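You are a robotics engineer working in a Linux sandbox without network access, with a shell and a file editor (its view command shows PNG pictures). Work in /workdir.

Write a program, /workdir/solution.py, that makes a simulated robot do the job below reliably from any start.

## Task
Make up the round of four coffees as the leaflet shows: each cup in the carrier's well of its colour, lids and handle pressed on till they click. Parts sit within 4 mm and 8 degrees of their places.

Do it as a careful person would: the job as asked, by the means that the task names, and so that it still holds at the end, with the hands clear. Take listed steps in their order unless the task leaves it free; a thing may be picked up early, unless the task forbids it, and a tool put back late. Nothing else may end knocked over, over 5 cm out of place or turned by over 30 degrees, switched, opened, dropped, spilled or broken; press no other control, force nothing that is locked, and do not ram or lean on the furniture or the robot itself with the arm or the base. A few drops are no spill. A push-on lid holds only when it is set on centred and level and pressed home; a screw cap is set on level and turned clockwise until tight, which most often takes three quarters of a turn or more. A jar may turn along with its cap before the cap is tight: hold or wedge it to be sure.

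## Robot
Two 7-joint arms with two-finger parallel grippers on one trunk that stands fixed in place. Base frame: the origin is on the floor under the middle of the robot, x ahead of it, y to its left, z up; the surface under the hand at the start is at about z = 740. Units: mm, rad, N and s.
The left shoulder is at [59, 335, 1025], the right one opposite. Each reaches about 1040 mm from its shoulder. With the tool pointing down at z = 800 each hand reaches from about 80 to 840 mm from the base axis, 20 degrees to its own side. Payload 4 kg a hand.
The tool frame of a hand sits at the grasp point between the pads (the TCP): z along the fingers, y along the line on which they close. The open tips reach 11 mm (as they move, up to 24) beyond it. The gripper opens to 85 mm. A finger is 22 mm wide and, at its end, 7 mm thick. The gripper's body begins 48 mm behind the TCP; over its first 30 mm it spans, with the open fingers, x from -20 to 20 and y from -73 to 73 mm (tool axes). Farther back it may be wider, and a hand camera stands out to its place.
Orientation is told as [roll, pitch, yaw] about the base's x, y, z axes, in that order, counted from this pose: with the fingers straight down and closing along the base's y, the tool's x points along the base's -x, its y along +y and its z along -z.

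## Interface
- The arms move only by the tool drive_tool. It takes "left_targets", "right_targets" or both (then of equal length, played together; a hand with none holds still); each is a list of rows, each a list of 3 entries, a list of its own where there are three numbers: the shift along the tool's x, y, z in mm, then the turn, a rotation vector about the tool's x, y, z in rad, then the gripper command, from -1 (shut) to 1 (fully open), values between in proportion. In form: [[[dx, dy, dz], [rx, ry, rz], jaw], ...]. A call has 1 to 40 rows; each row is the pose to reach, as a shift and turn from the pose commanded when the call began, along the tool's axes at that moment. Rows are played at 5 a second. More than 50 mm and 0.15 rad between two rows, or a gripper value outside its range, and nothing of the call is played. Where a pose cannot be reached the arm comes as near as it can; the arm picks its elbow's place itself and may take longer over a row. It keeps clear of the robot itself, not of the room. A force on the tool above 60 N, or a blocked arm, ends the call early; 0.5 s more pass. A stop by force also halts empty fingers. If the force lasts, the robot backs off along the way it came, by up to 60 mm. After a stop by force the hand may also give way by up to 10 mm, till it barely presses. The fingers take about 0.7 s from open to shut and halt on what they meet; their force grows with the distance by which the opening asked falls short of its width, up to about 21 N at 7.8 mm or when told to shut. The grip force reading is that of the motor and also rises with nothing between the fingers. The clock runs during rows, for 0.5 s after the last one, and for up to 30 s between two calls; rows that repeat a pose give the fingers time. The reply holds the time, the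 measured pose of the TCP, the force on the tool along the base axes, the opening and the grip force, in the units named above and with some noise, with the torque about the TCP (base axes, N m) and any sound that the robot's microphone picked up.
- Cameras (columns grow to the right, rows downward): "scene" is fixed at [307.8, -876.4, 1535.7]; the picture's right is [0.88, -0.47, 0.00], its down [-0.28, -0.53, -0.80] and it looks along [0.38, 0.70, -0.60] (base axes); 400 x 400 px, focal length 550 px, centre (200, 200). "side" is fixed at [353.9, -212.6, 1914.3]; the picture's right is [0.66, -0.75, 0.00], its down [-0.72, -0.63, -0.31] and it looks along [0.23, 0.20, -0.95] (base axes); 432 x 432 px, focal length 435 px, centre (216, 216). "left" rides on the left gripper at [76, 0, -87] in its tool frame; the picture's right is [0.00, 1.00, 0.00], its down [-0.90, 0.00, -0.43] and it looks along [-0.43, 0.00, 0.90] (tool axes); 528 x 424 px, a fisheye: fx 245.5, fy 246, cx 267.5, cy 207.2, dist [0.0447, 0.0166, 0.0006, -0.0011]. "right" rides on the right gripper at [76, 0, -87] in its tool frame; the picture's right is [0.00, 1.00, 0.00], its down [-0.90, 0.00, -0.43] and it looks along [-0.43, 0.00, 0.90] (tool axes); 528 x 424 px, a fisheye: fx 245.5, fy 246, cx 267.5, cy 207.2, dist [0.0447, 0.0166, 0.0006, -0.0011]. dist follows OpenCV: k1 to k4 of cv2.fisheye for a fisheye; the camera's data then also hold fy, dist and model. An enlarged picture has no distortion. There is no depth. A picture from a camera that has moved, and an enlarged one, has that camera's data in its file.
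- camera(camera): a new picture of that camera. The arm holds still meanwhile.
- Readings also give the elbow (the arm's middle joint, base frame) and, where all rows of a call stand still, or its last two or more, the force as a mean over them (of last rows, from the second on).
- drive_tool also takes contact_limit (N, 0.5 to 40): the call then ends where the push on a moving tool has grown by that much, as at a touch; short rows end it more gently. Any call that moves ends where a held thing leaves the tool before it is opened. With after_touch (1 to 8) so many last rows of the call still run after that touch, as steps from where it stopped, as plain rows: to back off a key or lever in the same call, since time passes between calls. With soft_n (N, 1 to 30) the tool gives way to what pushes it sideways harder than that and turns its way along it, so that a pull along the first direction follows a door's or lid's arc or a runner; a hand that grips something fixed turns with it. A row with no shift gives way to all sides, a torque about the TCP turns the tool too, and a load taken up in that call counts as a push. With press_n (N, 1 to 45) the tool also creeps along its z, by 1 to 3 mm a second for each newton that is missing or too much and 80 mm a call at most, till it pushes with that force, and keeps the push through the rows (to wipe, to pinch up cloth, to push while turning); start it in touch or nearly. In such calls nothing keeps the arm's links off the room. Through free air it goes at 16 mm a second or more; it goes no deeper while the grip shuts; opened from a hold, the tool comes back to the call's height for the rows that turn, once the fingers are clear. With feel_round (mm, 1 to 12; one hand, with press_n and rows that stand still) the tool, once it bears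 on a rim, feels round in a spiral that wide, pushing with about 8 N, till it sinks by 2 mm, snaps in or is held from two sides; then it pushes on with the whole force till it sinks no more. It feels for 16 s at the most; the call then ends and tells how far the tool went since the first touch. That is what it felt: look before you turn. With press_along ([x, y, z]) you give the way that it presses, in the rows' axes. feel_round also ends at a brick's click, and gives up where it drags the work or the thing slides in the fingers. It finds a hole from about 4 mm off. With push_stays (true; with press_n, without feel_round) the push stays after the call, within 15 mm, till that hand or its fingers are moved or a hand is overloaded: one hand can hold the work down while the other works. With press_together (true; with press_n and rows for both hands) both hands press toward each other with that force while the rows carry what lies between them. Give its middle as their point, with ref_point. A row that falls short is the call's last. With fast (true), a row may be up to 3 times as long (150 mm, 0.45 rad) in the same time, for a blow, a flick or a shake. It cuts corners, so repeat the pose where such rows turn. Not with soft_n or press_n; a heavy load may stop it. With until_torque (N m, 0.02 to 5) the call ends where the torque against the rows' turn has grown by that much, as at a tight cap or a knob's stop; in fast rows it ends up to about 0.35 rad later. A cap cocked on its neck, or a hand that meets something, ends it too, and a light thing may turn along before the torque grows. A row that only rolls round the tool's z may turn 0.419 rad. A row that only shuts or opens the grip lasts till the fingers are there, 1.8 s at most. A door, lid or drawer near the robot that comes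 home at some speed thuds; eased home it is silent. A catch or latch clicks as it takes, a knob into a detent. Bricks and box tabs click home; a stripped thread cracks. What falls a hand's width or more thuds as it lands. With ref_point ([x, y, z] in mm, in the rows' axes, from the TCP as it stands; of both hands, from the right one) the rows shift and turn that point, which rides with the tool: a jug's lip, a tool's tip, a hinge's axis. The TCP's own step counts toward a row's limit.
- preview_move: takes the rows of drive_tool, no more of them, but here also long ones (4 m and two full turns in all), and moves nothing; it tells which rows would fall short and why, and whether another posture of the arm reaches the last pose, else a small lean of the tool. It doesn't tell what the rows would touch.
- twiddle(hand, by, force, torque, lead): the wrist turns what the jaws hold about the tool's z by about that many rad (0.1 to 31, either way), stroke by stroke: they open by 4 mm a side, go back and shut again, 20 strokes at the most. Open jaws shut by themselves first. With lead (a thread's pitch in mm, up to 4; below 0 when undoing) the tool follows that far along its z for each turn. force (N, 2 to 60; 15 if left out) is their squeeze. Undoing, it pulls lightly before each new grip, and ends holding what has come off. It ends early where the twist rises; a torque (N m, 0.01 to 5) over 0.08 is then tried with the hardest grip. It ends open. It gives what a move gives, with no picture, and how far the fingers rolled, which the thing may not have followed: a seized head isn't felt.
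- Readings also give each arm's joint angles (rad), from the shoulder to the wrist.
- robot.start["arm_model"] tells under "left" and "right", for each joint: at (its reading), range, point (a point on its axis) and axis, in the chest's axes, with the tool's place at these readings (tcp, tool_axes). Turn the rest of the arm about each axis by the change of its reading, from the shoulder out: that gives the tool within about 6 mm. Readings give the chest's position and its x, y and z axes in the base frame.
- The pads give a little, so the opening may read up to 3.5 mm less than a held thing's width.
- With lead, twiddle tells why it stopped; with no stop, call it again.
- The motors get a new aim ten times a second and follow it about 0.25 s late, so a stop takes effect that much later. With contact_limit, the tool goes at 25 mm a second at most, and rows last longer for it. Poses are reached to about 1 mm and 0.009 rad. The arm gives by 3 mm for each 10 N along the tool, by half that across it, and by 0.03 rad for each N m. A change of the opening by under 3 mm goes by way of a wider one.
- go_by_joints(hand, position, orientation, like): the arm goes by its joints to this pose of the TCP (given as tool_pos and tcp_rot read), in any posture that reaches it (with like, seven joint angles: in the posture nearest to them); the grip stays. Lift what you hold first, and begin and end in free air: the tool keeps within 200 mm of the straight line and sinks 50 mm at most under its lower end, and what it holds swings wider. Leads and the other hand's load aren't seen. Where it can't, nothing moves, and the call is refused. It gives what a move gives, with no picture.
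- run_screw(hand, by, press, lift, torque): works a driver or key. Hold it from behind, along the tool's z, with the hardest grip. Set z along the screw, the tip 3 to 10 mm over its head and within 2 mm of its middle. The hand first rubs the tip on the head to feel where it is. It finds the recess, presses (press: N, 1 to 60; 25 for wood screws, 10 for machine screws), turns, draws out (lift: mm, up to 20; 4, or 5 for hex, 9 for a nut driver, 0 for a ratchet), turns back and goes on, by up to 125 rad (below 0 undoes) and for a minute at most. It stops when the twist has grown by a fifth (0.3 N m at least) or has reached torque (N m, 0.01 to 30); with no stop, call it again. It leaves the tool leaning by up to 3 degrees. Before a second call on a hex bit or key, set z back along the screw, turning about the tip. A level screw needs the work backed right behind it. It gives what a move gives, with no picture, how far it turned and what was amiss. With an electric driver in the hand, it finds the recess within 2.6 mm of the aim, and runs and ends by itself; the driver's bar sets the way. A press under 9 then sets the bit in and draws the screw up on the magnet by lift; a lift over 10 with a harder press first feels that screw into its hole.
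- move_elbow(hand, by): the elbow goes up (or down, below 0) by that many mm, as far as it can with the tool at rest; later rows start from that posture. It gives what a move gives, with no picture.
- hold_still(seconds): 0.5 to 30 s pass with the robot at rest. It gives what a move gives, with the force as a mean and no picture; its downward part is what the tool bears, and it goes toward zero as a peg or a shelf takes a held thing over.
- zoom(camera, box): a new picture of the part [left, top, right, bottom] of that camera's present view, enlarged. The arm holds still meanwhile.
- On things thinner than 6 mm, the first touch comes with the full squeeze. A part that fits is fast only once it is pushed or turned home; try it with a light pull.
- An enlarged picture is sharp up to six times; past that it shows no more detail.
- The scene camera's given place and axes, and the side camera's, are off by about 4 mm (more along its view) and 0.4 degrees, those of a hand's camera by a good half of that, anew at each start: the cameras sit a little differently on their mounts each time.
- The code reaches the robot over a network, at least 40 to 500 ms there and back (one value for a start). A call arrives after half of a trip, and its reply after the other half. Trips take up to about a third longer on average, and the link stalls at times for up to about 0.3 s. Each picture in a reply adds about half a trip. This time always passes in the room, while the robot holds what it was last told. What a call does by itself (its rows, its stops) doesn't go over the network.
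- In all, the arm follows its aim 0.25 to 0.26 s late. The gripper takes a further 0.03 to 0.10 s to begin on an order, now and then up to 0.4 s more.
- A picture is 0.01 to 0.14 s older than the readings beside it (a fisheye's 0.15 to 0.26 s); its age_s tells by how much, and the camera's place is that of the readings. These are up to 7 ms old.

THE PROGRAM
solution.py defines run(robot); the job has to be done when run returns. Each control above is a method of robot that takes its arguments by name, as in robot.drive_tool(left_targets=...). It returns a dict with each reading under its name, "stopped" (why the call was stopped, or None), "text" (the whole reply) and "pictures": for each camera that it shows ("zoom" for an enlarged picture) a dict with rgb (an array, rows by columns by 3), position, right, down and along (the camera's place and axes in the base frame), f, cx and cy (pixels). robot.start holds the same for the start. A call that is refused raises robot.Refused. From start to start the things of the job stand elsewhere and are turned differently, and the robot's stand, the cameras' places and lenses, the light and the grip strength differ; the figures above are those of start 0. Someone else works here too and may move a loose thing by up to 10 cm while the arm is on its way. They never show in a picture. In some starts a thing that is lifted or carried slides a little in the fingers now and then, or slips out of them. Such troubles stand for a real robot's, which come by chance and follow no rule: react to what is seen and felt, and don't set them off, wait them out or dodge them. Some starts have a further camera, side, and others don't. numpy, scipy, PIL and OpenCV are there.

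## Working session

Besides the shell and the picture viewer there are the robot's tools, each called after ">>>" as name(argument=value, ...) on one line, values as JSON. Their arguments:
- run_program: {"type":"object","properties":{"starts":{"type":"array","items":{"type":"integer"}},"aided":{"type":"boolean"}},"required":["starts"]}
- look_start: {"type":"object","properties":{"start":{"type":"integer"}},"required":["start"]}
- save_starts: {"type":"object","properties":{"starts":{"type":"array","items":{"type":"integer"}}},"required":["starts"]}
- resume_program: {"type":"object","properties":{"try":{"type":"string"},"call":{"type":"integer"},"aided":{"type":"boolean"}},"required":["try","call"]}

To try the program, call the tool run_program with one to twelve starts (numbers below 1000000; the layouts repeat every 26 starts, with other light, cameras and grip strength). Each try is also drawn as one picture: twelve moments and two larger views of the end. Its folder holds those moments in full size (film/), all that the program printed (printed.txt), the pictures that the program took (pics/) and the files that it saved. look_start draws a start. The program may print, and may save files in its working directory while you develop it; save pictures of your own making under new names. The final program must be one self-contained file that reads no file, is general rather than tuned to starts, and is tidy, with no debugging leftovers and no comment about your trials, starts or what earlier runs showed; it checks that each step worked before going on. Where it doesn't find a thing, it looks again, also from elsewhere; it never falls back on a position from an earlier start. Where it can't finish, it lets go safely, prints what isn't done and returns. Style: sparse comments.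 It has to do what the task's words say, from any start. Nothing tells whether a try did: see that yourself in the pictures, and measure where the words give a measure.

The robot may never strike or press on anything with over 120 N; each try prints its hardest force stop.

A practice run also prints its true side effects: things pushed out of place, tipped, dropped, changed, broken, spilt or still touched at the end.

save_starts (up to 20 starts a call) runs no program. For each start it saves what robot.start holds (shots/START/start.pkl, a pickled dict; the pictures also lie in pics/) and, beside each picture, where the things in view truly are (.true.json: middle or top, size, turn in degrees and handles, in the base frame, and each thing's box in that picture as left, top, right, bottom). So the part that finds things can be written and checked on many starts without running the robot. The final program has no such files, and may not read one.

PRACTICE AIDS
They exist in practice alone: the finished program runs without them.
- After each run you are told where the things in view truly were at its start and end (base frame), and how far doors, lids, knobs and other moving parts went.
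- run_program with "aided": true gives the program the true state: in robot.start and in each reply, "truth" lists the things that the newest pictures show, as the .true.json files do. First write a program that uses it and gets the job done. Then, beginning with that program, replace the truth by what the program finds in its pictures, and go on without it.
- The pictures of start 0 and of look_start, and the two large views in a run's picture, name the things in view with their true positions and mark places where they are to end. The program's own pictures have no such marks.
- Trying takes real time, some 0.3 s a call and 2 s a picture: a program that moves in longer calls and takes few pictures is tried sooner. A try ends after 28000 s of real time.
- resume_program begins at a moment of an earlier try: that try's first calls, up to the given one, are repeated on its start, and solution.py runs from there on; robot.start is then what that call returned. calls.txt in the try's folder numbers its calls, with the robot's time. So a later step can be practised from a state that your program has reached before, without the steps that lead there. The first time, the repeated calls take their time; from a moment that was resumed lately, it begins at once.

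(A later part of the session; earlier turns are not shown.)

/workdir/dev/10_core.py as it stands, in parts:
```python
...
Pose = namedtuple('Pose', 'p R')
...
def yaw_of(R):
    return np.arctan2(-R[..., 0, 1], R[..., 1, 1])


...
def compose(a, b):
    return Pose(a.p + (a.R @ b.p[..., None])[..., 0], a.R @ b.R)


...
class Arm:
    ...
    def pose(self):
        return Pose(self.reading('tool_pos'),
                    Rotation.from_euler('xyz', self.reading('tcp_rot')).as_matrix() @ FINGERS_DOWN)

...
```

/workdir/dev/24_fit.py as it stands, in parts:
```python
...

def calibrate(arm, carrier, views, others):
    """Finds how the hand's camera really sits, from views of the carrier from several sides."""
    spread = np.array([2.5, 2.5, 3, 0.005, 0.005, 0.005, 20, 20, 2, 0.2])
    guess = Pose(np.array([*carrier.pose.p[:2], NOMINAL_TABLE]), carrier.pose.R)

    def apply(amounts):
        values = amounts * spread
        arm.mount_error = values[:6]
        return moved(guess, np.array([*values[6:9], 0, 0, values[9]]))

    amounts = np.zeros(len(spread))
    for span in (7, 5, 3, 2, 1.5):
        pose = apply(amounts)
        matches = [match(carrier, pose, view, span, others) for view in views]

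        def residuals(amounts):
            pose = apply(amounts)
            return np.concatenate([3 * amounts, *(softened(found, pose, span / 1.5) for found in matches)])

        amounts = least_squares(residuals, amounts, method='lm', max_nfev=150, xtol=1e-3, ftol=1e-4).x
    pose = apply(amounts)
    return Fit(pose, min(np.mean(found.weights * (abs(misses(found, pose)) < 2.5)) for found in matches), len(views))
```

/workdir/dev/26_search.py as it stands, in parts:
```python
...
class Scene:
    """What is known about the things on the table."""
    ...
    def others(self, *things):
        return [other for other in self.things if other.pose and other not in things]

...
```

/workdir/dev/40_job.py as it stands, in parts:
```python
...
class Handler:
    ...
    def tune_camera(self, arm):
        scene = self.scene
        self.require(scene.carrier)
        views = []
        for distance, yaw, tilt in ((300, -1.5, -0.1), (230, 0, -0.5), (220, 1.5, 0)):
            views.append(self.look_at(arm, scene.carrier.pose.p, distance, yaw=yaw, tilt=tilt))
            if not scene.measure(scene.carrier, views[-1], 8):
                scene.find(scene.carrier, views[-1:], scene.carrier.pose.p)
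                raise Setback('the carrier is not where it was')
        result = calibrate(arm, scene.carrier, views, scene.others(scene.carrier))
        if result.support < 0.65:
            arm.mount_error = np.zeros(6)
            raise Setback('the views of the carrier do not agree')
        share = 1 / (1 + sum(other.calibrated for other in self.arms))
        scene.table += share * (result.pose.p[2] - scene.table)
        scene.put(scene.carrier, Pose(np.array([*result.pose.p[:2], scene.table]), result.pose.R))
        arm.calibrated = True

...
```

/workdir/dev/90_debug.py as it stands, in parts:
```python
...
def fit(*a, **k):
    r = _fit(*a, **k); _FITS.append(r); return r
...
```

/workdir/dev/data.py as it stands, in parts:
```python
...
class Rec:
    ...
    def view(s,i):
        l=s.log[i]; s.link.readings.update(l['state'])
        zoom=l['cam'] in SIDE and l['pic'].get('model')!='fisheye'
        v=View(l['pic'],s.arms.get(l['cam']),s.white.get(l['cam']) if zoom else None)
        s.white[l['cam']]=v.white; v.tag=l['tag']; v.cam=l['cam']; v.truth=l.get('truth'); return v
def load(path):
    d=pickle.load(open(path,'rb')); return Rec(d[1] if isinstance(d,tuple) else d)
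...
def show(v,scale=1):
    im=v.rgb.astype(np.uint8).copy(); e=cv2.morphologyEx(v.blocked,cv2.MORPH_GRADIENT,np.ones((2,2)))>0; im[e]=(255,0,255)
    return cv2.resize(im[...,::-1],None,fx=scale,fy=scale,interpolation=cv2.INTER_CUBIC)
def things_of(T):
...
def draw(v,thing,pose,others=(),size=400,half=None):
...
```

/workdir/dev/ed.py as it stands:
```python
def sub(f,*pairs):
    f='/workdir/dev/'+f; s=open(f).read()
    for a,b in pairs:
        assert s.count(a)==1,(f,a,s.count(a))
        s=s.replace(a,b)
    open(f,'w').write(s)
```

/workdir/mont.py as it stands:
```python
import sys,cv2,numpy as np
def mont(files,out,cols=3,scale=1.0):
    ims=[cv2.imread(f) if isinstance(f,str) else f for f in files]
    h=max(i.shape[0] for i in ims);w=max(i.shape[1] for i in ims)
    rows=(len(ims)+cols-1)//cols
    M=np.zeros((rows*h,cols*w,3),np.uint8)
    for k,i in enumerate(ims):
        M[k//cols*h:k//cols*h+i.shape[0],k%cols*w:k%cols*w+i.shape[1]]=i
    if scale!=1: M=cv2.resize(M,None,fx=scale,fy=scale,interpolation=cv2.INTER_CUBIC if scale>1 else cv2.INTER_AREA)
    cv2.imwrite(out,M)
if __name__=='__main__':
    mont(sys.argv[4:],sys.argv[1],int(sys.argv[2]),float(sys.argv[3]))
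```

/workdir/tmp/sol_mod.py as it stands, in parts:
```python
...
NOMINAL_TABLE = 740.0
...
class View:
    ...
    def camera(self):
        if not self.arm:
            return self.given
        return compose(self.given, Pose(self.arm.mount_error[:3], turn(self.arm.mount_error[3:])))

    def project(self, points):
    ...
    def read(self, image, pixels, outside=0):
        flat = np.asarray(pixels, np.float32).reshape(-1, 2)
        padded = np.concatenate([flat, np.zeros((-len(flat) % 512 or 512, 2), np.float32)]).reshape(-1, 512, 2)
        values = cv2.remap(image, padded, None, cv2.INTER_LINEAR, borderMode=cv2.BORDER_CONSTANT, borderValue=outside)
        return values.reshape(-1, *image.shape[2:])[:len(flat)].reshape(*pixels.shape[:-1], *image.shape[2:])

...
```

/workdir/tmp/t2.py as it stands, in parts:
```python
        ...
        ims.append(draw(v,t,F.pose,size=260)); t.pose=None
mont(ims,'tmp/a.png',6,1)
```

```bash
cd /workdir; grep -n "" runs/012_start2/trace.txt | sed -n 1,150p | cut -d: -f2- | cut -c1-170
```

```text
[0 0s]       find leaflet True (815.0 -5.0 740.0)
[3 9s]   at left (330 520 1080) yaw (-163) tilt (0) j567 (-0.01 1.40 0.32) model (0.00 1.39 0.30)
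[6 16s]   at right (635 -303 1027) yaw (-177) tilt (14) j567 (0.01 1.09 0.00) model (-0.00 1.09 -0.00)
[8 18s]   pic 0 right
[8 18s]       measure True sup 0.88/663 carrier (596.3 7.6 755.5) tilt 0.0 yaw -89.8 ERR (-1.7 0.6 0.5) true tilt 0 yaw -90.0
[8 18s]       find carrier True (596.3 7.6 740.0)
[8 18s]       measure False sup 0.61/107 red cup (475.0 150.0 767.0) tilt 0.0 ERR (-4.0 2.0 0.0)!! true tilt 0 yaw -17.0
[8 18s]       measure False sup 0.60/107 red cup (490.0 140.0 767.0) tilt 0.0 ERR (11.0 -8.0 0.0)!! true tilt 0 yaw -17.0
[8 18s]       measure False sup 0.19/108 red cup (465.0 165.0 767.0) tilt 0.0 ERR (-14.0 17.0 0.0)!! true tilt 0 yaw -17.0
[8 18s]       measure False sup 0.61/107 red cup (460.0 140.0 767.0) tilt 0.0 ERR (-19.0 -8.0 0.0)!! true tilt 0 yaw -17.0
[8 18s]       measure False sup 0.24/107 red cup (480.0 145.0 784.0) tilt 0.0 ERR (1.0 -3.0 17.0)!! true tilt 0 yaw -17.0
[8 18s]       measure False sup 0.08/109 red cup (475.0 130.0 767.0) tilt 0.0 ERR (-4.0 -18.0 0.0)!! true tilt 0 yaw -17.0
[8 18s]       find red cup False 
[8 18s]       measure True sup 0.78/109 green cup (742.6 101.2 767.0) tilt 1.4 ERR (-1.4 0.2 0.0) true tilt 0 yaw 105.0
[8 18s]       find green cup True (742.4 100.6 794.0)
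[8 18s]       measure False sup 0.11/63 blue cup (980.0 -605.0 784.0) tilt 0.0 ERR (543.0 -621.0 17.0)!! true tilt 0 yaw -154.0
[8 18s]       find blue cup False 
[8 18s]       find yellow cup False 
[8 18s]       measure True sup 0.83/103 lid (740.0 -131.3 748.0) tilt 0.0 ERR (-1.0 -0.3 0.0) true tilt 0 yaw 175.0
[8 18s]       find lid True (740.0 -131.3 740.0)
[8 18s]       measure True sup 0.86/87 lid (786.3 -326.2 748.0) tilt 0.0 ERR (-1.7 -0.2 0.0) true tilt 0 yaw 104.0
[8 18s]       find lid True (786.3 -326.2 740.0)
[8 18s]       measure True sup 0.82/101 lid (528.1 -360.7 748.0) tilt 0.0 ERR (-1.9 0.3 0.0) true tilt 0 yaw -1.0
[8 18s]       find lid True (528.1 -360.7 740.0)
[8 18s]       measure True sup 0.98/87 lid (612.3 -188.8 754.8) tilt 0.0 ERR (-0.7 -0.8 6.8) true tilt 0 yaw 141.0
[8 18s]       find lid True (612.3 -188.8 746.8)
[8 18s]       find handle False 
[10 24s]   at right (330 -520 1080) yaw (163) tilt (0) j567 (-0.01 1.40 0.33) model (0.00 1.39 0.30)
[12 28s]   at left (625 258 1027) yaw (172) tilt (14) j567 (0.15 1.09 -0.10) model (-0.00 1.08 0.00)
[14 30s]   pic 1 left
[14 30s]       measure False sup 0.04/70 red cup (475.0 170.0 784.0) tilt 0.0 ERR (-4.0 22.0 17.0)!! true tilt 0 yaw -17.0
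[14 30s]       measure False sup 0.05/72 red cup (480.0 165.0 767.0) tilt 0.0 ERR (1.0 17.0 0.0)!! true tilt 0 yaw -17.0
[14 30s]       find red cup False 
[14 30s]       find blue cup False 
[14 30s]       measure False sup 0.01/89 yellow cup (550.0 -85.0 767.0) tilt 0.0 ERR (44.0 -484.0 0.0)!! true tilt 0 yaw 178.0
[14 30s]       measure False sup 0.24/61 yellow cup (500.0 390.0 784.0) tilt 0.0 ERR (-6.0 -9.0 17.0)!! true tilt 0 yaw 178.0
[14 30s]       find yellow cup False 
[14 30s]       measure True sup 0.95/123 handle (443.1 -184.0 748.0) tilt 90.0 ERR (-1.9 -2.0 0.0)!! true tilt 90 yaw -22.0
[14 30s]       find handle True (465.8 -128.0 748.0)
[16 35s]   at left (456 33 1027) yaw (143) tilt (14) j567 (0.19 1.01 -0.15) model (-0.00 1.00 0.00)
[18 36s]   pic 2 left
[18 36s]       measure False sup 0.45/94 red cup (470.0 150.0 767.0) tilt 0.0 ERR (-9.0 2.0 0.0)!! true tilt 0 yaw -17.0
[18 36s]       measure False sup 0.01/68 red cup (460.0 165.0 784.0) tilt 0.0 ERR (-19.0 17.0 17.0)!! true tilt 0 yaw -17.0
[18 36s]       measure False sup 0.11/98 red cup (460.0 135.0 767.0) tilt 0.0 ERR (-19.0 -13.0 0.0)!! true tilt 0 yaw -17.0
[18 36s]       measure False sup 0.53/94 red cup (480.0 135.0 767.0) tilt 0.0 ERR (1.0 -13.0 0.0)!! true tilt 0 yaw -17.0
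[18 36s]       measure False sup 0.05/101 red cup (610.0 100.0 784.0) tilt 0.0 ERR (131.0 -48.0 17.0)!! true tilt 0 yaw -17.0
[18 36s]       measure False sup 0.21/85 red cup (480.0 165.0 767.0) tilt 0.0 ERR (1.0 17.0 0.0)!! true tilt 0 yaw -17.0
[18 36s]       find red cup False 
[18 36s]       measure True sup 0.80/81 blue cup (435.1 15.5 767.0) tilt 0.8 ERR (-1.9 -0.5 0.0) true tilt 0 yaw -154.0
[18 36s]       find blue cup True (435.4 15.6 794.0)
[18 36s]       find yellow cup False 
[20 43s]   at left (330 520 1080) yaw (-163) tilt (0) j567 (-0.01 1.40 0.33) model (0.00 1.39 0.30)
[22 47s]   at right (783 -375 1015) yaw (177) tilt (23) j567 (-0.05 1.09 0.04) model (-0.00 1.08 -0.00)
[24 49s]   pic 3 right
[24 49s]       find red cup False 
[24 49s]       find yellow cup False 
[26 54s]   at right (395 -348 1027) yaw (178) tilt (14) j567 (-0.01 0.94 0.03) model (0.00 0.94 0.00)
[28 55s]   pic 4 right
[28 55s]       measure True sup 0.71/107 red cup (478.6 156.7 760.7) tilt 1.2 ERR (-0.4 8.7 -6.3)!! true tilt 0 yaw -17.0
[28 55s]       find red cup True (478.4 156.2 787.7)
[28 55s]       find yellow cup False 
[30 59s]   at right (330 -520 1080) yaw (163) tilt (0) j567 (-0.02 1.40 0.34) model (0.00 1.39 0.30)
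[32 63s]   at left (745 349 1027) yaw (-179) tilt (14) j567 (0.02 1.32 0.00) model (-0.00 1.33 0.00)
[34 65s]   pic 5 left
[34 65s]       find yellow cup False 
[36 70s]   at left (395 348 1027) yaw (-178) tilt (14) j567 (-0.01 0.93 0.03) model (0.00 0.94 -0.00)
[38 71s]   pic 6 left
[38 71s]       measure False sup 0.04/83 yellow cup (485.0 415.0 784.0) tilt 0.0 ERR (-21.0 16.0 17.0)!! true tilt 0 yaw 178.0
[38 71s]       measure True sup 0.64/95 yellow cup (501.7 396.4 767.1) tilt 5.1 ERR (-4.3 -2.6 0.1)!! true tilt 0 yaw 178.0
[38 71s]       find yellow cup True (503.9 397.3 794.0)
[38 71s] == serve red cup cpu 9
[40 78s]   at left (607 29 943) yaw (63) tilt (6) j567 (0.23 1.42 1.45) model (-0.10 1.41 1.60)
[42 79s]   pic 7 left
[42 79s]       measure True sup 0.92/728 carrier (596.7 8.3 755.5) tilt 0.0 yaw -89.5 ERR (-1.3 1.3 0.5) true tilt 0 yaw -90.0
[44 83s]   at left (564 66 861) yaw (120) tilt (20) j567 (-0.07 0.56 0.71) model (-0.39 0.59 0.97)
[46 85s]   pic 8 left
[46 85s]       measure True sup 0.94/697 carrier (595.7 7.4 755.5) tilt 0.0 yaw -89.5 ERR (-2.3 0.4 0.5)!! true tilt 0 yaw -90.0
[48 90s]   at left (582 -12 866) yaw (-126) tilt (0) j567 (-0.38 1.25 -1.31) model (0.00 1.22 -1.54)
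[50 92s]   pic 9 left
[50 92s]       measure True sup 0.93/666 carrier (597.8 5.4 755.5) tilt 0.0 yaw -89.5 ERR (-0.2 -1.6 0.5) true tilt 0 yaw -90.0
[50 92s]   tuned left (-0.6 -1.3 1.0) (0.0007 -0.0027 0.0001) table (739.1) carrier (597.4 6.8 754.6) tilt 0.0 yaw -89.5 ERR (-0.6 -0.2 -0.4) true tilt 0 yaw -90.0
[52 97s]   at left (478 156 846) yaw (157) tilt (1) j567 (-0.07 0.80 0.07) model (0.03 0.80 -0.05)
[54 98s]   pic 10 left
[54 98s]       measure True sup 0.66/99 red cup (478.8 147.9 766.1) tilt 0.3 ERR (-0.2 -0.1 -0.9) true tilt 0 yaw -17.0
[54 98s]       measure True sup 0.78/108 blue cup (436.3 15.7 766.1) tilt 0.8 ERR (-0.7 -0.3 -0.9) true tilt 0 yaw -154.0
[54 98s]       measure True sup 0.67/104 yellow cup (504.9 400.3 766.1) tilt 1.3 ERR (-1.1 1.3 -0.9) true tilt 0 yaw 178.0
[58 105s]   pic 11 left
[58 105s]       measure True sup 0.52/103 red cup (478.5 148.3 766.1) tilt 1.2 ERR (-0.5 0.3 -0.9) true tilt 0 yaw -17.0
[63 112s]   jaw 0 -> 50.0 grip 43.9 (479.0 147.7 795.3) F (0.2 0.3 0.2)
[66 117s]   pic 12 left
[66 117s]       hold sup 0.81/75 (1.4 0.6 -0.4) open 49.4 red cup (478.8 146.0 860.9) tilt 0.5 ERR (0.8 -1.0 0.9) true tilt 0 yaw -23.0
[68 120s]   at left (591 75 886) yaw (158) tilt (1) j567 (-0.09 1.19 0.00) model (-0.01 1.20 -0.06)
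[70 122s]   pic 13 left
[70 122s]       hold sup 0.80/75 (1.4 0.9 -0.5) open 49.4 red cup (592.1 74.2 858.6) tilt 0.3 ERR (1.1 -0.8 1.6) true tilt 1 yaw -22.0
[70 122s]       measure True sup 0.93/586 carrier (597.5 7.1 754.6) tilt 0.0 yaw -89.6 ERR (-0.5 0.1 -0.4) true tilt 0 yaw -90.0
[70 122s]       measure True sup 0.83/90 green cup (743.4 101.3 766.1) tilt 0.1 ERR (-0.6 0.3 -0.9) true tilt 0 yaw 105.0
[70 122s]       measure True sup 0.76/124 handle (445.5 -180.6 747.1) tilt 90.0 ERR (0.5 1.4 -0.9) true tilt 90 yaw -22.0
[72 125s]   at left (642 55 886) yaw (158) tilt (1) j567 (-0.10 1.35 -0.01) model (-0.01 1.36 -0.06)
[75 130s]   pic 14 left
[75 130s]       hold sup 0.67/75 (0.9 0.3 0.2) open 49.4 red cup (642.5 53.8 803.0) tilt 0.3 ERR (1.5 -0.2 1.0) true tilt 1 yaw -22.0
[75 130s]       measure True sup 0.86/430 carrier (597.7 7.1 754.6) tilt 0.0 yaw -89.5 ERR (-0.3 0.1 -0.4) true tilt 0 yaw -90.0
[77 135s]     drive_tool stopped: stopped in row 13 (left hand): the force on the tool changed by as much as was asked; the commanded pose now l heard: None (642.5 54.3 8
[77 135s]   brought (2.6)
[79 137s]   pic 15 left
[79 137s]       hold sup 0.72/53 (-0.7 0.1 2.5) open 49.4 red cup (641.1 54.7 773.0) tilt 1.2 ERR (-0.9 0.7 -2.0) true tilt 1 yaw -22.0
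[79 137s]       measure True sup 0.75/383 carrier (597.2 6.8 754.6) tilt 0.0 yaw -89.5 ERR (-0.8 -0.2 -0.4) true tilt 0 yaw -90.0
[80 139s]   jaw 66.0 -> 65.9 grip 0.1 (642.5 54.2 802.5) F (-0.2 -0.7 0.0)
[83 142s]   pic 16 left
[83 142s]       measure True sup 0.68/80 red cup (640.6 54.2 771.0) tilt 1.6 ERR (-1.4 1.2 -3.0) true tilt 0 yaw -22.0
[83 142s]       measure True sup 0.82/513 carrier (597.5 7.0 754.6) tilt 0.0 yaw -89.6 ERR (-0.5 0.0 -0.4) true tilt 0 yaw -90.0
[83 142s] == serve green cup cpu 13
[85 145s]   at left (743 101 850) yaw (158) tilt (9) j567 (-0.12 1.20 0.12) model (-0.01 1.20 0.07)
[87 147s]   pic 17 left
[87 147s]       measure False sup 0.59/94 green cup (743.4 101.3 766.1) tilt 0.1 ERR (-0.6 0.3 -0.9) true tilt 0 yaw 105.0
[87 147s]       find green cup False 
[87 147s]   SETBACK the green cup is not where it was
[88 149s] == serve green cup cpu 13
[90 151s]   at left (691 119 1026) yaw (161) tilt (14) j567 (-0.10 1.27 0.06) model (-0.00 1.27 0.00)
[92 153s]   pic 18 left
[92 153s]       measure False sup 0.00/91 green cup (635.0 -85.0 766.1) tilt 0.0 ERR (-109.0 -186.0 -0.9)!! true tilt 0 yaw 105.0
[92 153s]       find green cup False 
[94 159s]   at left (330 520 1080) yaw (-163) tilt (0) j567 (-0.02 1.40 0.34) model (0.00 1.39 0.30)
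[96 162s]   at right (635 -303 1026) yaw (-177) tilt (14) j567 (-0.04 1.09 0.04) model (-0.00 1.09 -0.00)
[98 163s]   pic 19 right
[98 163s]       measure True sup 0.75/109 green cup (743.1 102.4 766.1) tilt 1.4 ERR (-0.9 1.4 -0.9) true tilt 0 yaw 105.0
[98 163s]       find green cup True (742.9 101.8 793.1)
[100 168s]   at right (330 -520 1080) yaw (163) tilt (0) j567 (-0.01 1.40 0.34) model (0.00 1.39 0.30)
[102 173s]   at left (743 102 851) yaw (157) tilt (9) j567 (-0.11 1.20 0.12) model (0.02 1.20 0.05)
[104 175s]   pic 20 left
[104 175s]       measure True sup 0.62/94 green cup (743.7 101.4 766.1) tilt 0.8 ERR (-0.3 0.4 -0.9) true tilt 0 yaw 105.0
[104 175s]       measure True sup 0.99/89 lid (741.6 -130.4 747.1) tilt 0.0 ERR (0.6 0.6 -0.9) true tilt 0 yaw 175.0
[108 181s]   pic 21 left
[108 181s]       measure True sup 0.57/99 green cup (743.8 101.3 766.1) tilt 1.0 ERR (-0.2 0.3 -0.9) true tilt 0 yaw 105.0
[113 188s]   jaw 0 -> 49.4 grip 43.7 (743.7 100.4 795.3) F (-0.1 -0.6 2.0)
[116 192s]   pic 22 left
[116 192s]       hold sup 0.70/70 (1.8 1.0 -0.2) open 49.4 green cup (744.4 99.6 863.7) tilt 0.9 ERR (0.4 -1.4 1.7) true tilt 0 yaw 106.0
[118 196s]   at left (597 -6 886) yaw (147) tilt (8) j567 (-0.09 1.02 0.09) model (-0.01 1.03 0.03)
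[120 198s]   pic 23 left
[120 198s]       hold sup 0.74/72 (1.9 0.7 -0.0) open 49.4 green cup (598.0 -8.5 859.2) tilt 0.4 ERR (1.0 -1.5 1.2) true tilt 1 yaw 95.0
[120 198s]       measure True sup 0.92/389 carrier (597.5 6.4 754.6) tilt 0.0 yaw -89.6 ERR (-0.5 -0.6 -0.4) true tilt 0 yaw -90.0
[120 198s]       measure True sup 1.00/94 lid (612.6 -187.6 747.1) tilt 0.0 ERR (-0.4 0.4 -0.9) true tilt 0 yaw 141.0
[120 198s]       measure True sup 0.76/134 handle (445.6 -180.8 747.1) tilt 90.0 ERR (0.6 1.2 -0.9) true tilt 90 yaw -22.0
[122 201s]   at left (642 -37 886) yaw (147) tilt (8) j567 (-0.10 1.19 0.07) model (-0.01 1.21 0.02)
[125 205s]   pic 24 left
[125 205s]       hold sup 0.77/73 (1.2 0.6 1.2) open 49.4 green cup (643.6 -38.8 803.3) tilt 0.2 ERR (0.6 -0.8 0.3) true tilt 1 yaw 95.0
[125 205s]       measure True sup 0.80/241 carrier (597.6 6.5 754.6) tilt 0.0 yaw -89.6 ERR (-0.4 -0.5 -0.4) true tilt 0 yaw -90.0
[128 212s]     drive_tool stopped: stopped in row 14 (left hand): the force on the tool changed by as much as was asked; the commanded pose now l heard: None (643.1 -37.5
[128 212s]   brought (2.1)
[130 214s]   pic 25 left
[130 214s]       hold sup 0.75/55 (-0.6 0.3 4.0) open 49.4 green cup (642.0 -37.1 771.7) tilt 2.2 ERR (-1.0 0.9 -2.3) true tilt 1 yaw 95.0
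```

```bash
cd /workdir && export PYTHONPATH=dev:$PYTHONPATH OMP_NUM_THREADS=1 OPENBLAS_NUM_THREADS=1 && cat >> dev/data.py <<'E'
def replay(r,i):
    "scene, arm and view as they were at picture i"
    l=r.log[i]; sc=Scene(); sc.table=l['table']
    for t,p in zip(sc.things,l['poses']): t.pose=p and Pose(*p); t.sure=bool(p)
    sc.riders=[sc.things[k] for k in l['riders']]
    for n,(me,ld,hd) in l['arms'].items():
        a=r.arms[n]; a.mount_error=me; a.load=None if ld is None else sc.things[ld]; a.hold=hd and Pose(*hd)
    v=r.view(i); a=r.arms.get(l['cam'])
    if a and a.load: a.load.pose=compose(a.pose,a.hold)
    return sc,a,v
def run_(n): return load(sorted(glob.glob(f'/workdir/runs/{n}*/log.pkl'))[-1])
def label(im,s): cv2.putText(im,s,(4,16),0,.5,(0,0,0),3); cv2.putText(im,s,(4,16),0,.5,(255,255,255),1); return im
E
cat > tmp/v.py <<'E'
from data import *
r=run_('012'); ims=[]
for i,name in ((1,'red cup'),(10,'red cup'),(11,'red cup'),(12,'red cup'),(15,'red cup'),(16,'red cup'),(17,'green cup'),(18,'green cup')):
    sc,a,v=replay(r,i); t=[o for o in things_of(v.truth) if o.name==name][0]
    f=fit(t,t.pose,[v],t.leeway,4,[])
    ims.append(label(draw(v,t,f.pose,size=380),f'{i} {f.support:.2f}'))
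mont(ims,'tmp/a.png',4)
mont([show(replay(r,i)[2]) for i in (1,13,18)],'tmp/b.png',3)
E
python3 tmp/v.py
```

```text
(no output)
```

View /workdir/tmp/a.png

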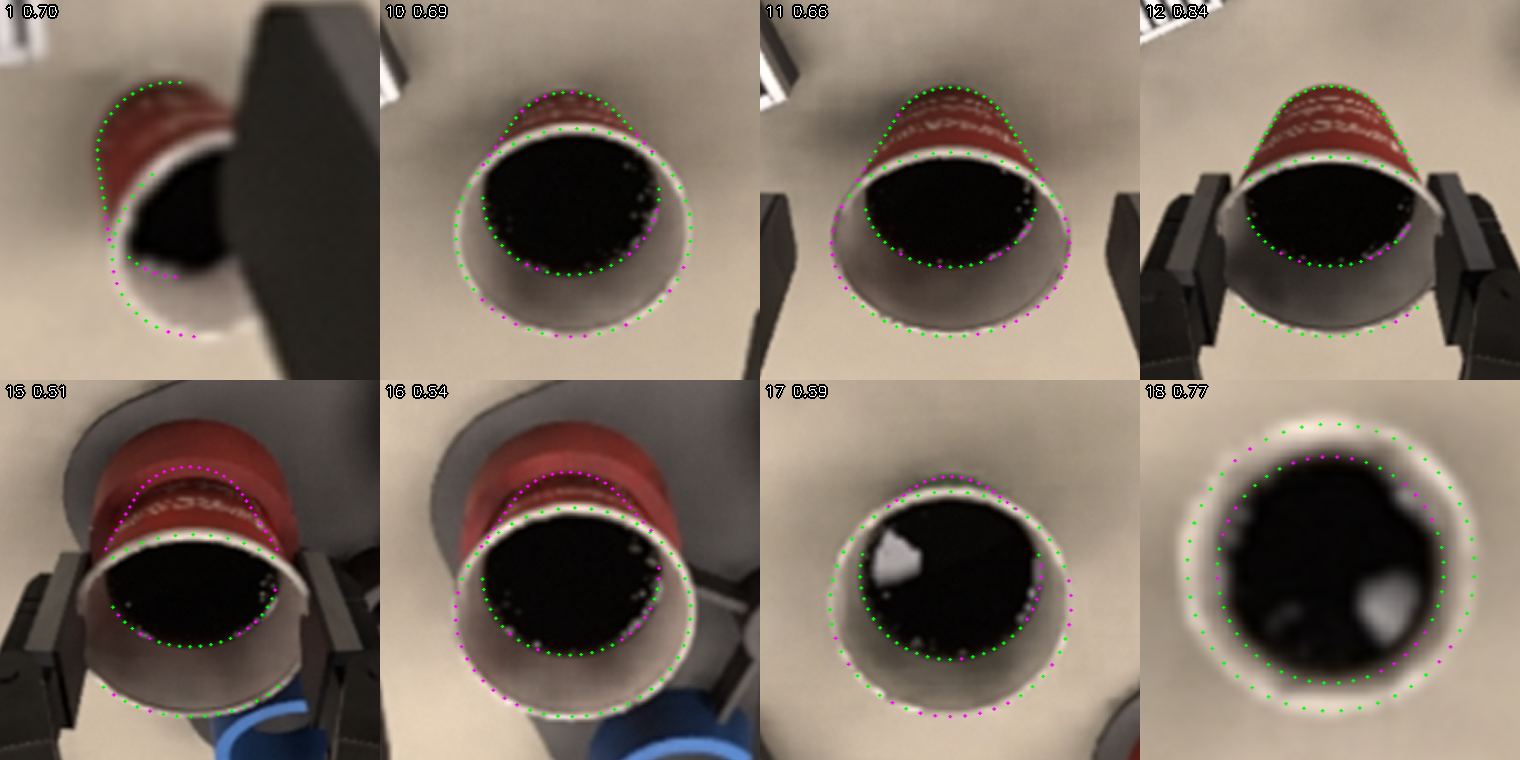

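View /workdir/tmp/b.png

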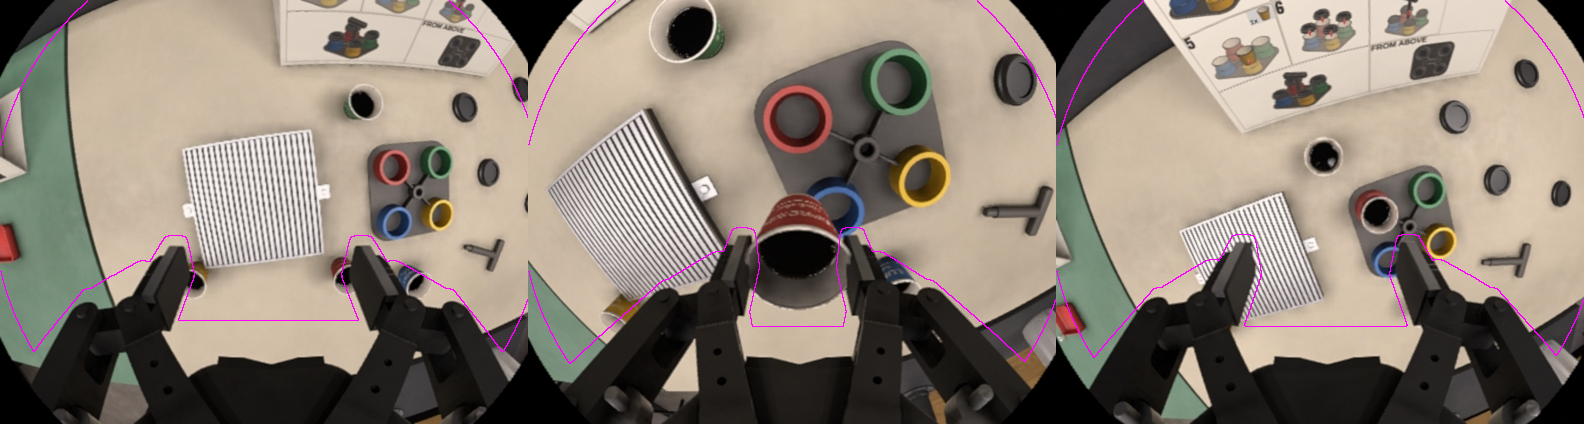

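```bash
cd /workdir && export PYTHONPATH=dev:$PYTHONPATH OMP_NUM_THREADS=1 OPENBLAS_NUM_THREADS=1 && sed -n 151,205p runs/012_start2/trace.txt | cut -c1-150; cat > tmp/v.py <<'E'
from data import *
r=run_('012'); ims=[]
for i in (12,13,14,15,16,22,25,26):
    sc,a,v=replay(r,i); t=min([o for o in things_of(v.truth) if isinstance(o,Cup)],key=lambda o:np.linalg.norm(o.pose.p-a.pose.p))
    f=fit(t,t.pose,[v],t.leeway,4,[sc.carrier])
    ims.append(label(draw(v,t,f.pose,[sc.carrier],size=380),f'{i} {f.support:.2f}'))
mont(ims,'tmp/a.png',4)
E
python3 tmp/v.py
```

```text
[130 214s]       measure True sup 0.70/168 carrier (597.4 6.5 754.6) tilt 0.0 yaw -89.8 ERR (-0.6 -0.5 -0.4) true tilt 0 yaw -90.0
[131 216s]   jaw 66.0 -> 65.9 grip 0.1 (643.1 -37.6 802.6) F (-0.4 -0.2 -0.6)
[134 219s]   pic 26 left
[134 219s]       measure True sup 0.76/80 green cup (641.8 -37.1 770.6) tilt 1.7 ERR (-1.2 0.9 -3.4) true tilt 0 yaw 95.0
[134 219s]       measure True sup 0.75/337 carrier (597.6 6.5 754.6) tilt 0.0 yaw -89.7 ERR (-0.4 -0.5 -0.4) true tilt 0 yaw -90.0
[134 219s] == serve blue cup cpu 15
[136 223s]   at left (437 16 849) yaw (146) tilt (1) j567 (-0.07 0.88 -0.04) model (-0.01 0.88 -0.10)
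[138 224s]   pic 27 left
[138 224s]       measure True sup 0.62/101 blue cup (437.0 16.1 766.1) tilt 0.2 ERR (-0.0 0.1 -0.9) true tilt 0 yaw -154.0
[138 224s]       measure True sup 0.75/106 handle (444.9 -180.0 747.1) tilt 90.0 ERR (-0.1 2.0 -0.9)!! true tilt 90 yaw -22.0
[142 231s]   pic 28 left
[142 231s]       measure True sup 0.50/103 blue cup (436.3 16.5 766.1) tilt 1.2 ERR (-0.7 0.5 -0.9) true tilt 0 yaw -154.0
[148 239s]   jaw 0 -> 50.1 grip 43.8 (436.4 16.1 795.7) F (0.6 0.7 3.5)
[151 243s]   pic 29 left
[151 243s]       hold sup 0.77/78 (1.6 0.6 0.3) open 50.1 blue cup (437.8 14.8 862.8) tilt 0.6 ERR (0.8 -1.2 0.8) true tilt 0 yaw -155.0
[153 246s]   at left (499 74 886) yaw (158) tilt (1) j567 (-0.10 1.03 -0.05) model (-0.00 1.02 -0.15)
[155 248s]   pic 30 left
[155 248s]       hold sup 0.75/79 (1.5 0.4 0.3) open 50.1 blue cup (500.3 73.3 859.8) tilt 0.4 ERR (0.3 -0.7 0.8) true tilt 1 yaw -143.0
[155 248s]       measure True sup 0.90/460 carrier (596.9 7.0 754.6) tilt 0.0 yaw -89.6 ERR (-1.1 0.0 -0.4) true tilt 0 yaw -90.0
[155 248s]       measure True sup 0.61/105 yellow cup (504.1 402.8 766.1) tilt 3.0 ERR (-1.9 3.8 -0.9)!! true tilt 0 yaw 178.0
[155 248s]       measure True sup 0.87/121 handle (444.9 -180.4 747.1) tilt 90.0 ERR (-0.1 1.6 -0.9) true tilt 90 yaw -22.0
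[157 251s]   at left (550 53 886) yaw (158) tilt (1) j567 (-0.11 1.14 -0.04) model (-0.00 1.13 -0.13)
[160 255s]   pic 31 left
[160 255s]       hold sup 0.69/77 (1.9 0.4 -0.3) open 50.1 blue cup (550.3 52.7 805.7) tilt 0.2 ERR (1.3 -0.3 1.7) true tilt 1 yaw -143.0
[160 255s]       measure True sup 0.74/383 carrier (597.0 7.1 754.6) tilt 0.0 yaw -89.5 ERR (-1.0 0.1 -0.4) true tilt 0 yaw -90.0
[163 262s]     drive_tool stopped: stopped in row 13 (left hand): the force on the tool changed by as much as was asked; the commanded pose now l hear
[163 262s]   brought (3.5)
[165 264s]   pic 32 left
[165 264s]       hold sup 0.63/55 (1.7 0.2 0.3) open 50.1 blue cup (551.4 52.6 775.5) tilt 0.2 ERR (1.4 -0.4 1.5) true tilt 1 yaw -143.0
[165 264s]       measure True sup 0.65/330 carrier (597.6 6.7 754.6) tilt 0.0 yaw -89.6 ERR (-0.4 -0.3 -0.4) true tilt 0 yaw -90.0
[166 266s]   jaw 66.0 -> 66.8 grip 0.0 (549.6 53.4 802.6) F (-0.7 -0.4 0.7)
[169 269s]   pic 33 left
[169 269s]       measure False sup 0.61/80 blue cup (551.4 52.6 775.5) tilt 0.2 ERR (1.4 -0.4 1.5) true tilt 0 yaw -143.0
[169 269s]       find blue cup False 
[169 269s]   SETBACK the blue cup is not where it was
[170 272s] == serve blue cup cpu 18
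[172 274s]   at left (504 80 1026) yaw (150) tilt (14) j567 (-0.04 1.00 0.05) model (-0.00 1.01 0.00)
[174 275s]   pic 34 left
[174 275s]       find blue cup False 
[176 280s]   at left (330 520 1080) yaw (-163) tilt (0) j567 (-0.03 1.39 0.37) model (0.00 1.39 0.30)
[178 284s]   at right (635 -303 1026) yaw (-177) tilt (14) j567 (-0.03 1.09 0.03) model (-0.00 1.09 -0.00)
[180 286s]   pic 35 right
[180 286s]       measure False sup 0.04/86 blue cup (985.0 -595.0 766.1) tilt 0.0 ERR (435.0 -648.0 -7.9)!! true tilt 0 yaw -143.0
[180 286s]       measure False sup 0.05/86 blue cup (970.0 -580.0 783.1) tilt 0.0 ERR (420.0 -633.0 9.1)!! true tilt 0 yaw -143.0
[180 286s]       find blue cup False 
[182 290s]   at right (330 -520 1080) yaw (163) tilt (0) j567 (-0.01 1.40 0.33) model (0.00 1.39 0.30)
[184 294s]   at left (625 258 1026) yaw (172) tilt (14) j567 (-0.19 1.09 0.16) model (-0.00 1.08 0.00)
[186 296s]   pic 36 left
[186 296s]       find blue cup False 
[188 300s]   at left (456 33 1026) yaw (143) tilt (14) j567 (-0.07 0.99 0.07) model (-0.00 0.99 0.00)
[190 301s]   pic 37 left
[190 301s]       find blue cup False 
[192 306s]   at left (330 520 1080) yaw (-163) tilt (0) j567 (-0.03 1.40 0.37) model (0.00 1.39 0.30)
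[194 310s]   at right (783 -375 1014) yaw (177) tilt (23) j567 (-0.09 1.07 0.05) model (-0.00 1.08 -0.00)
[196 312s]   pic 38 right
```

```bash
cd /workdir && export PYTHONPATH=dev:$PYTHONPATH OMP_NUM_THREADS=1 OPENBLAS_NUM_THREADS=1 && python3 - <<'E'
from ed import sub
sub('24_fit.py',
('''    spread = np.array([2.5, 2.5, 3, 0.005, 0.005, 0.005, 20, 20, 2, 0.2])
    guess = Pose(np.array([*carrier.pose.p[:2], NOMINAL_TABLE]), carrier.pose.R)
''','''    spread = np.array([2.5, 2.5, 3, 0.005, 0.005, 0.005, 20, 20, height_doubt, 0.2])
    guess = Pose(np.array([*carrier.pose.p[:2], NOMINAL_TABLE]), carrier.pose.R)
'''),
("def calibrate(arm, carrier, views, others):","def calibrate(arm, carrier, views, others, height_doubt):"))
sub('40_job.py',
('''        result = calibrate(arm, scene.carrier, views, scene.others(scene.carrier))
''','''        result = calibrate(arm, scene.carrier, views, scene.others(scene.carrier), 4)
        if abs(result.pose.p[2] - NOMINAL_TABLE) < 2.5:
            result = calibrate(arm, scene.carrier, views, scene.others(scene.carrier), 0.1)
'''))
E
cat > tmp/c.py <<'E'
from data import *
r=run_('012')
sc,a,v=replay(r,9); vs=[replay(r,i)[2] for i in (7,8,9)]
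for hd in (4,0.1):
    f=calibrate(a,sc.carrier,vs,sc.others(sc.carrier),hd); print(f.pose.p,np.degrees(yaw_of(f.pose.R)),f.support,a.mount_error[:3],a.mount_error[3:]*1000)
me=a.mount_error.copy()
# radial profiles of grey round the rim, at the true pose
ims=[]
for i in (10,11,17,21,27,28,16,33):
    sc,a,v=replay(r,i); a.mount_error=me
    t=min([o for o in things_of(v.truth) if isinstance(o,Cup)],key=lambda o:np.linalg.norm(o.pose.p-a.pose.p))
    d=(v.camera.p-t.pose.p); a0=np.arctan2(d[1],d[0])
    ang=a0+np.linspace(-np.pi,np.pi,360); rad=np.arange(20,30,0.05)
    P=t.pose.p+np.stack([np.outer(rad,np.cos(ang)),np.outer(rad,np.sin(ang)),np.zeros((len(rad),360))],-1)
    im=v.read(v.rgb,v.project(P)).astype(np.uint8)[...,::-1].copy()
    for k in (24,25,26): im[int((k-20)/0.05),::6]=(255,0,255)
    ims.append(label(im,f'{i} {np.linalg.norm(d):.0f}'))
mont(ims,'tmp/a.png',4)
E
python3 tmp/c.py
```

```text
[597.4    6.75 738.97] -89.55205101200431 0.9299162046883012 [-0.52 -1.28  1.06] [ 0.78 -2.83  0.11]
[597.4    6.92 739.98] -89.49953700824184 0.9302887390789564 [-0.87 -1.25  0.05] [-0.47 -1.47 -0.42]
```

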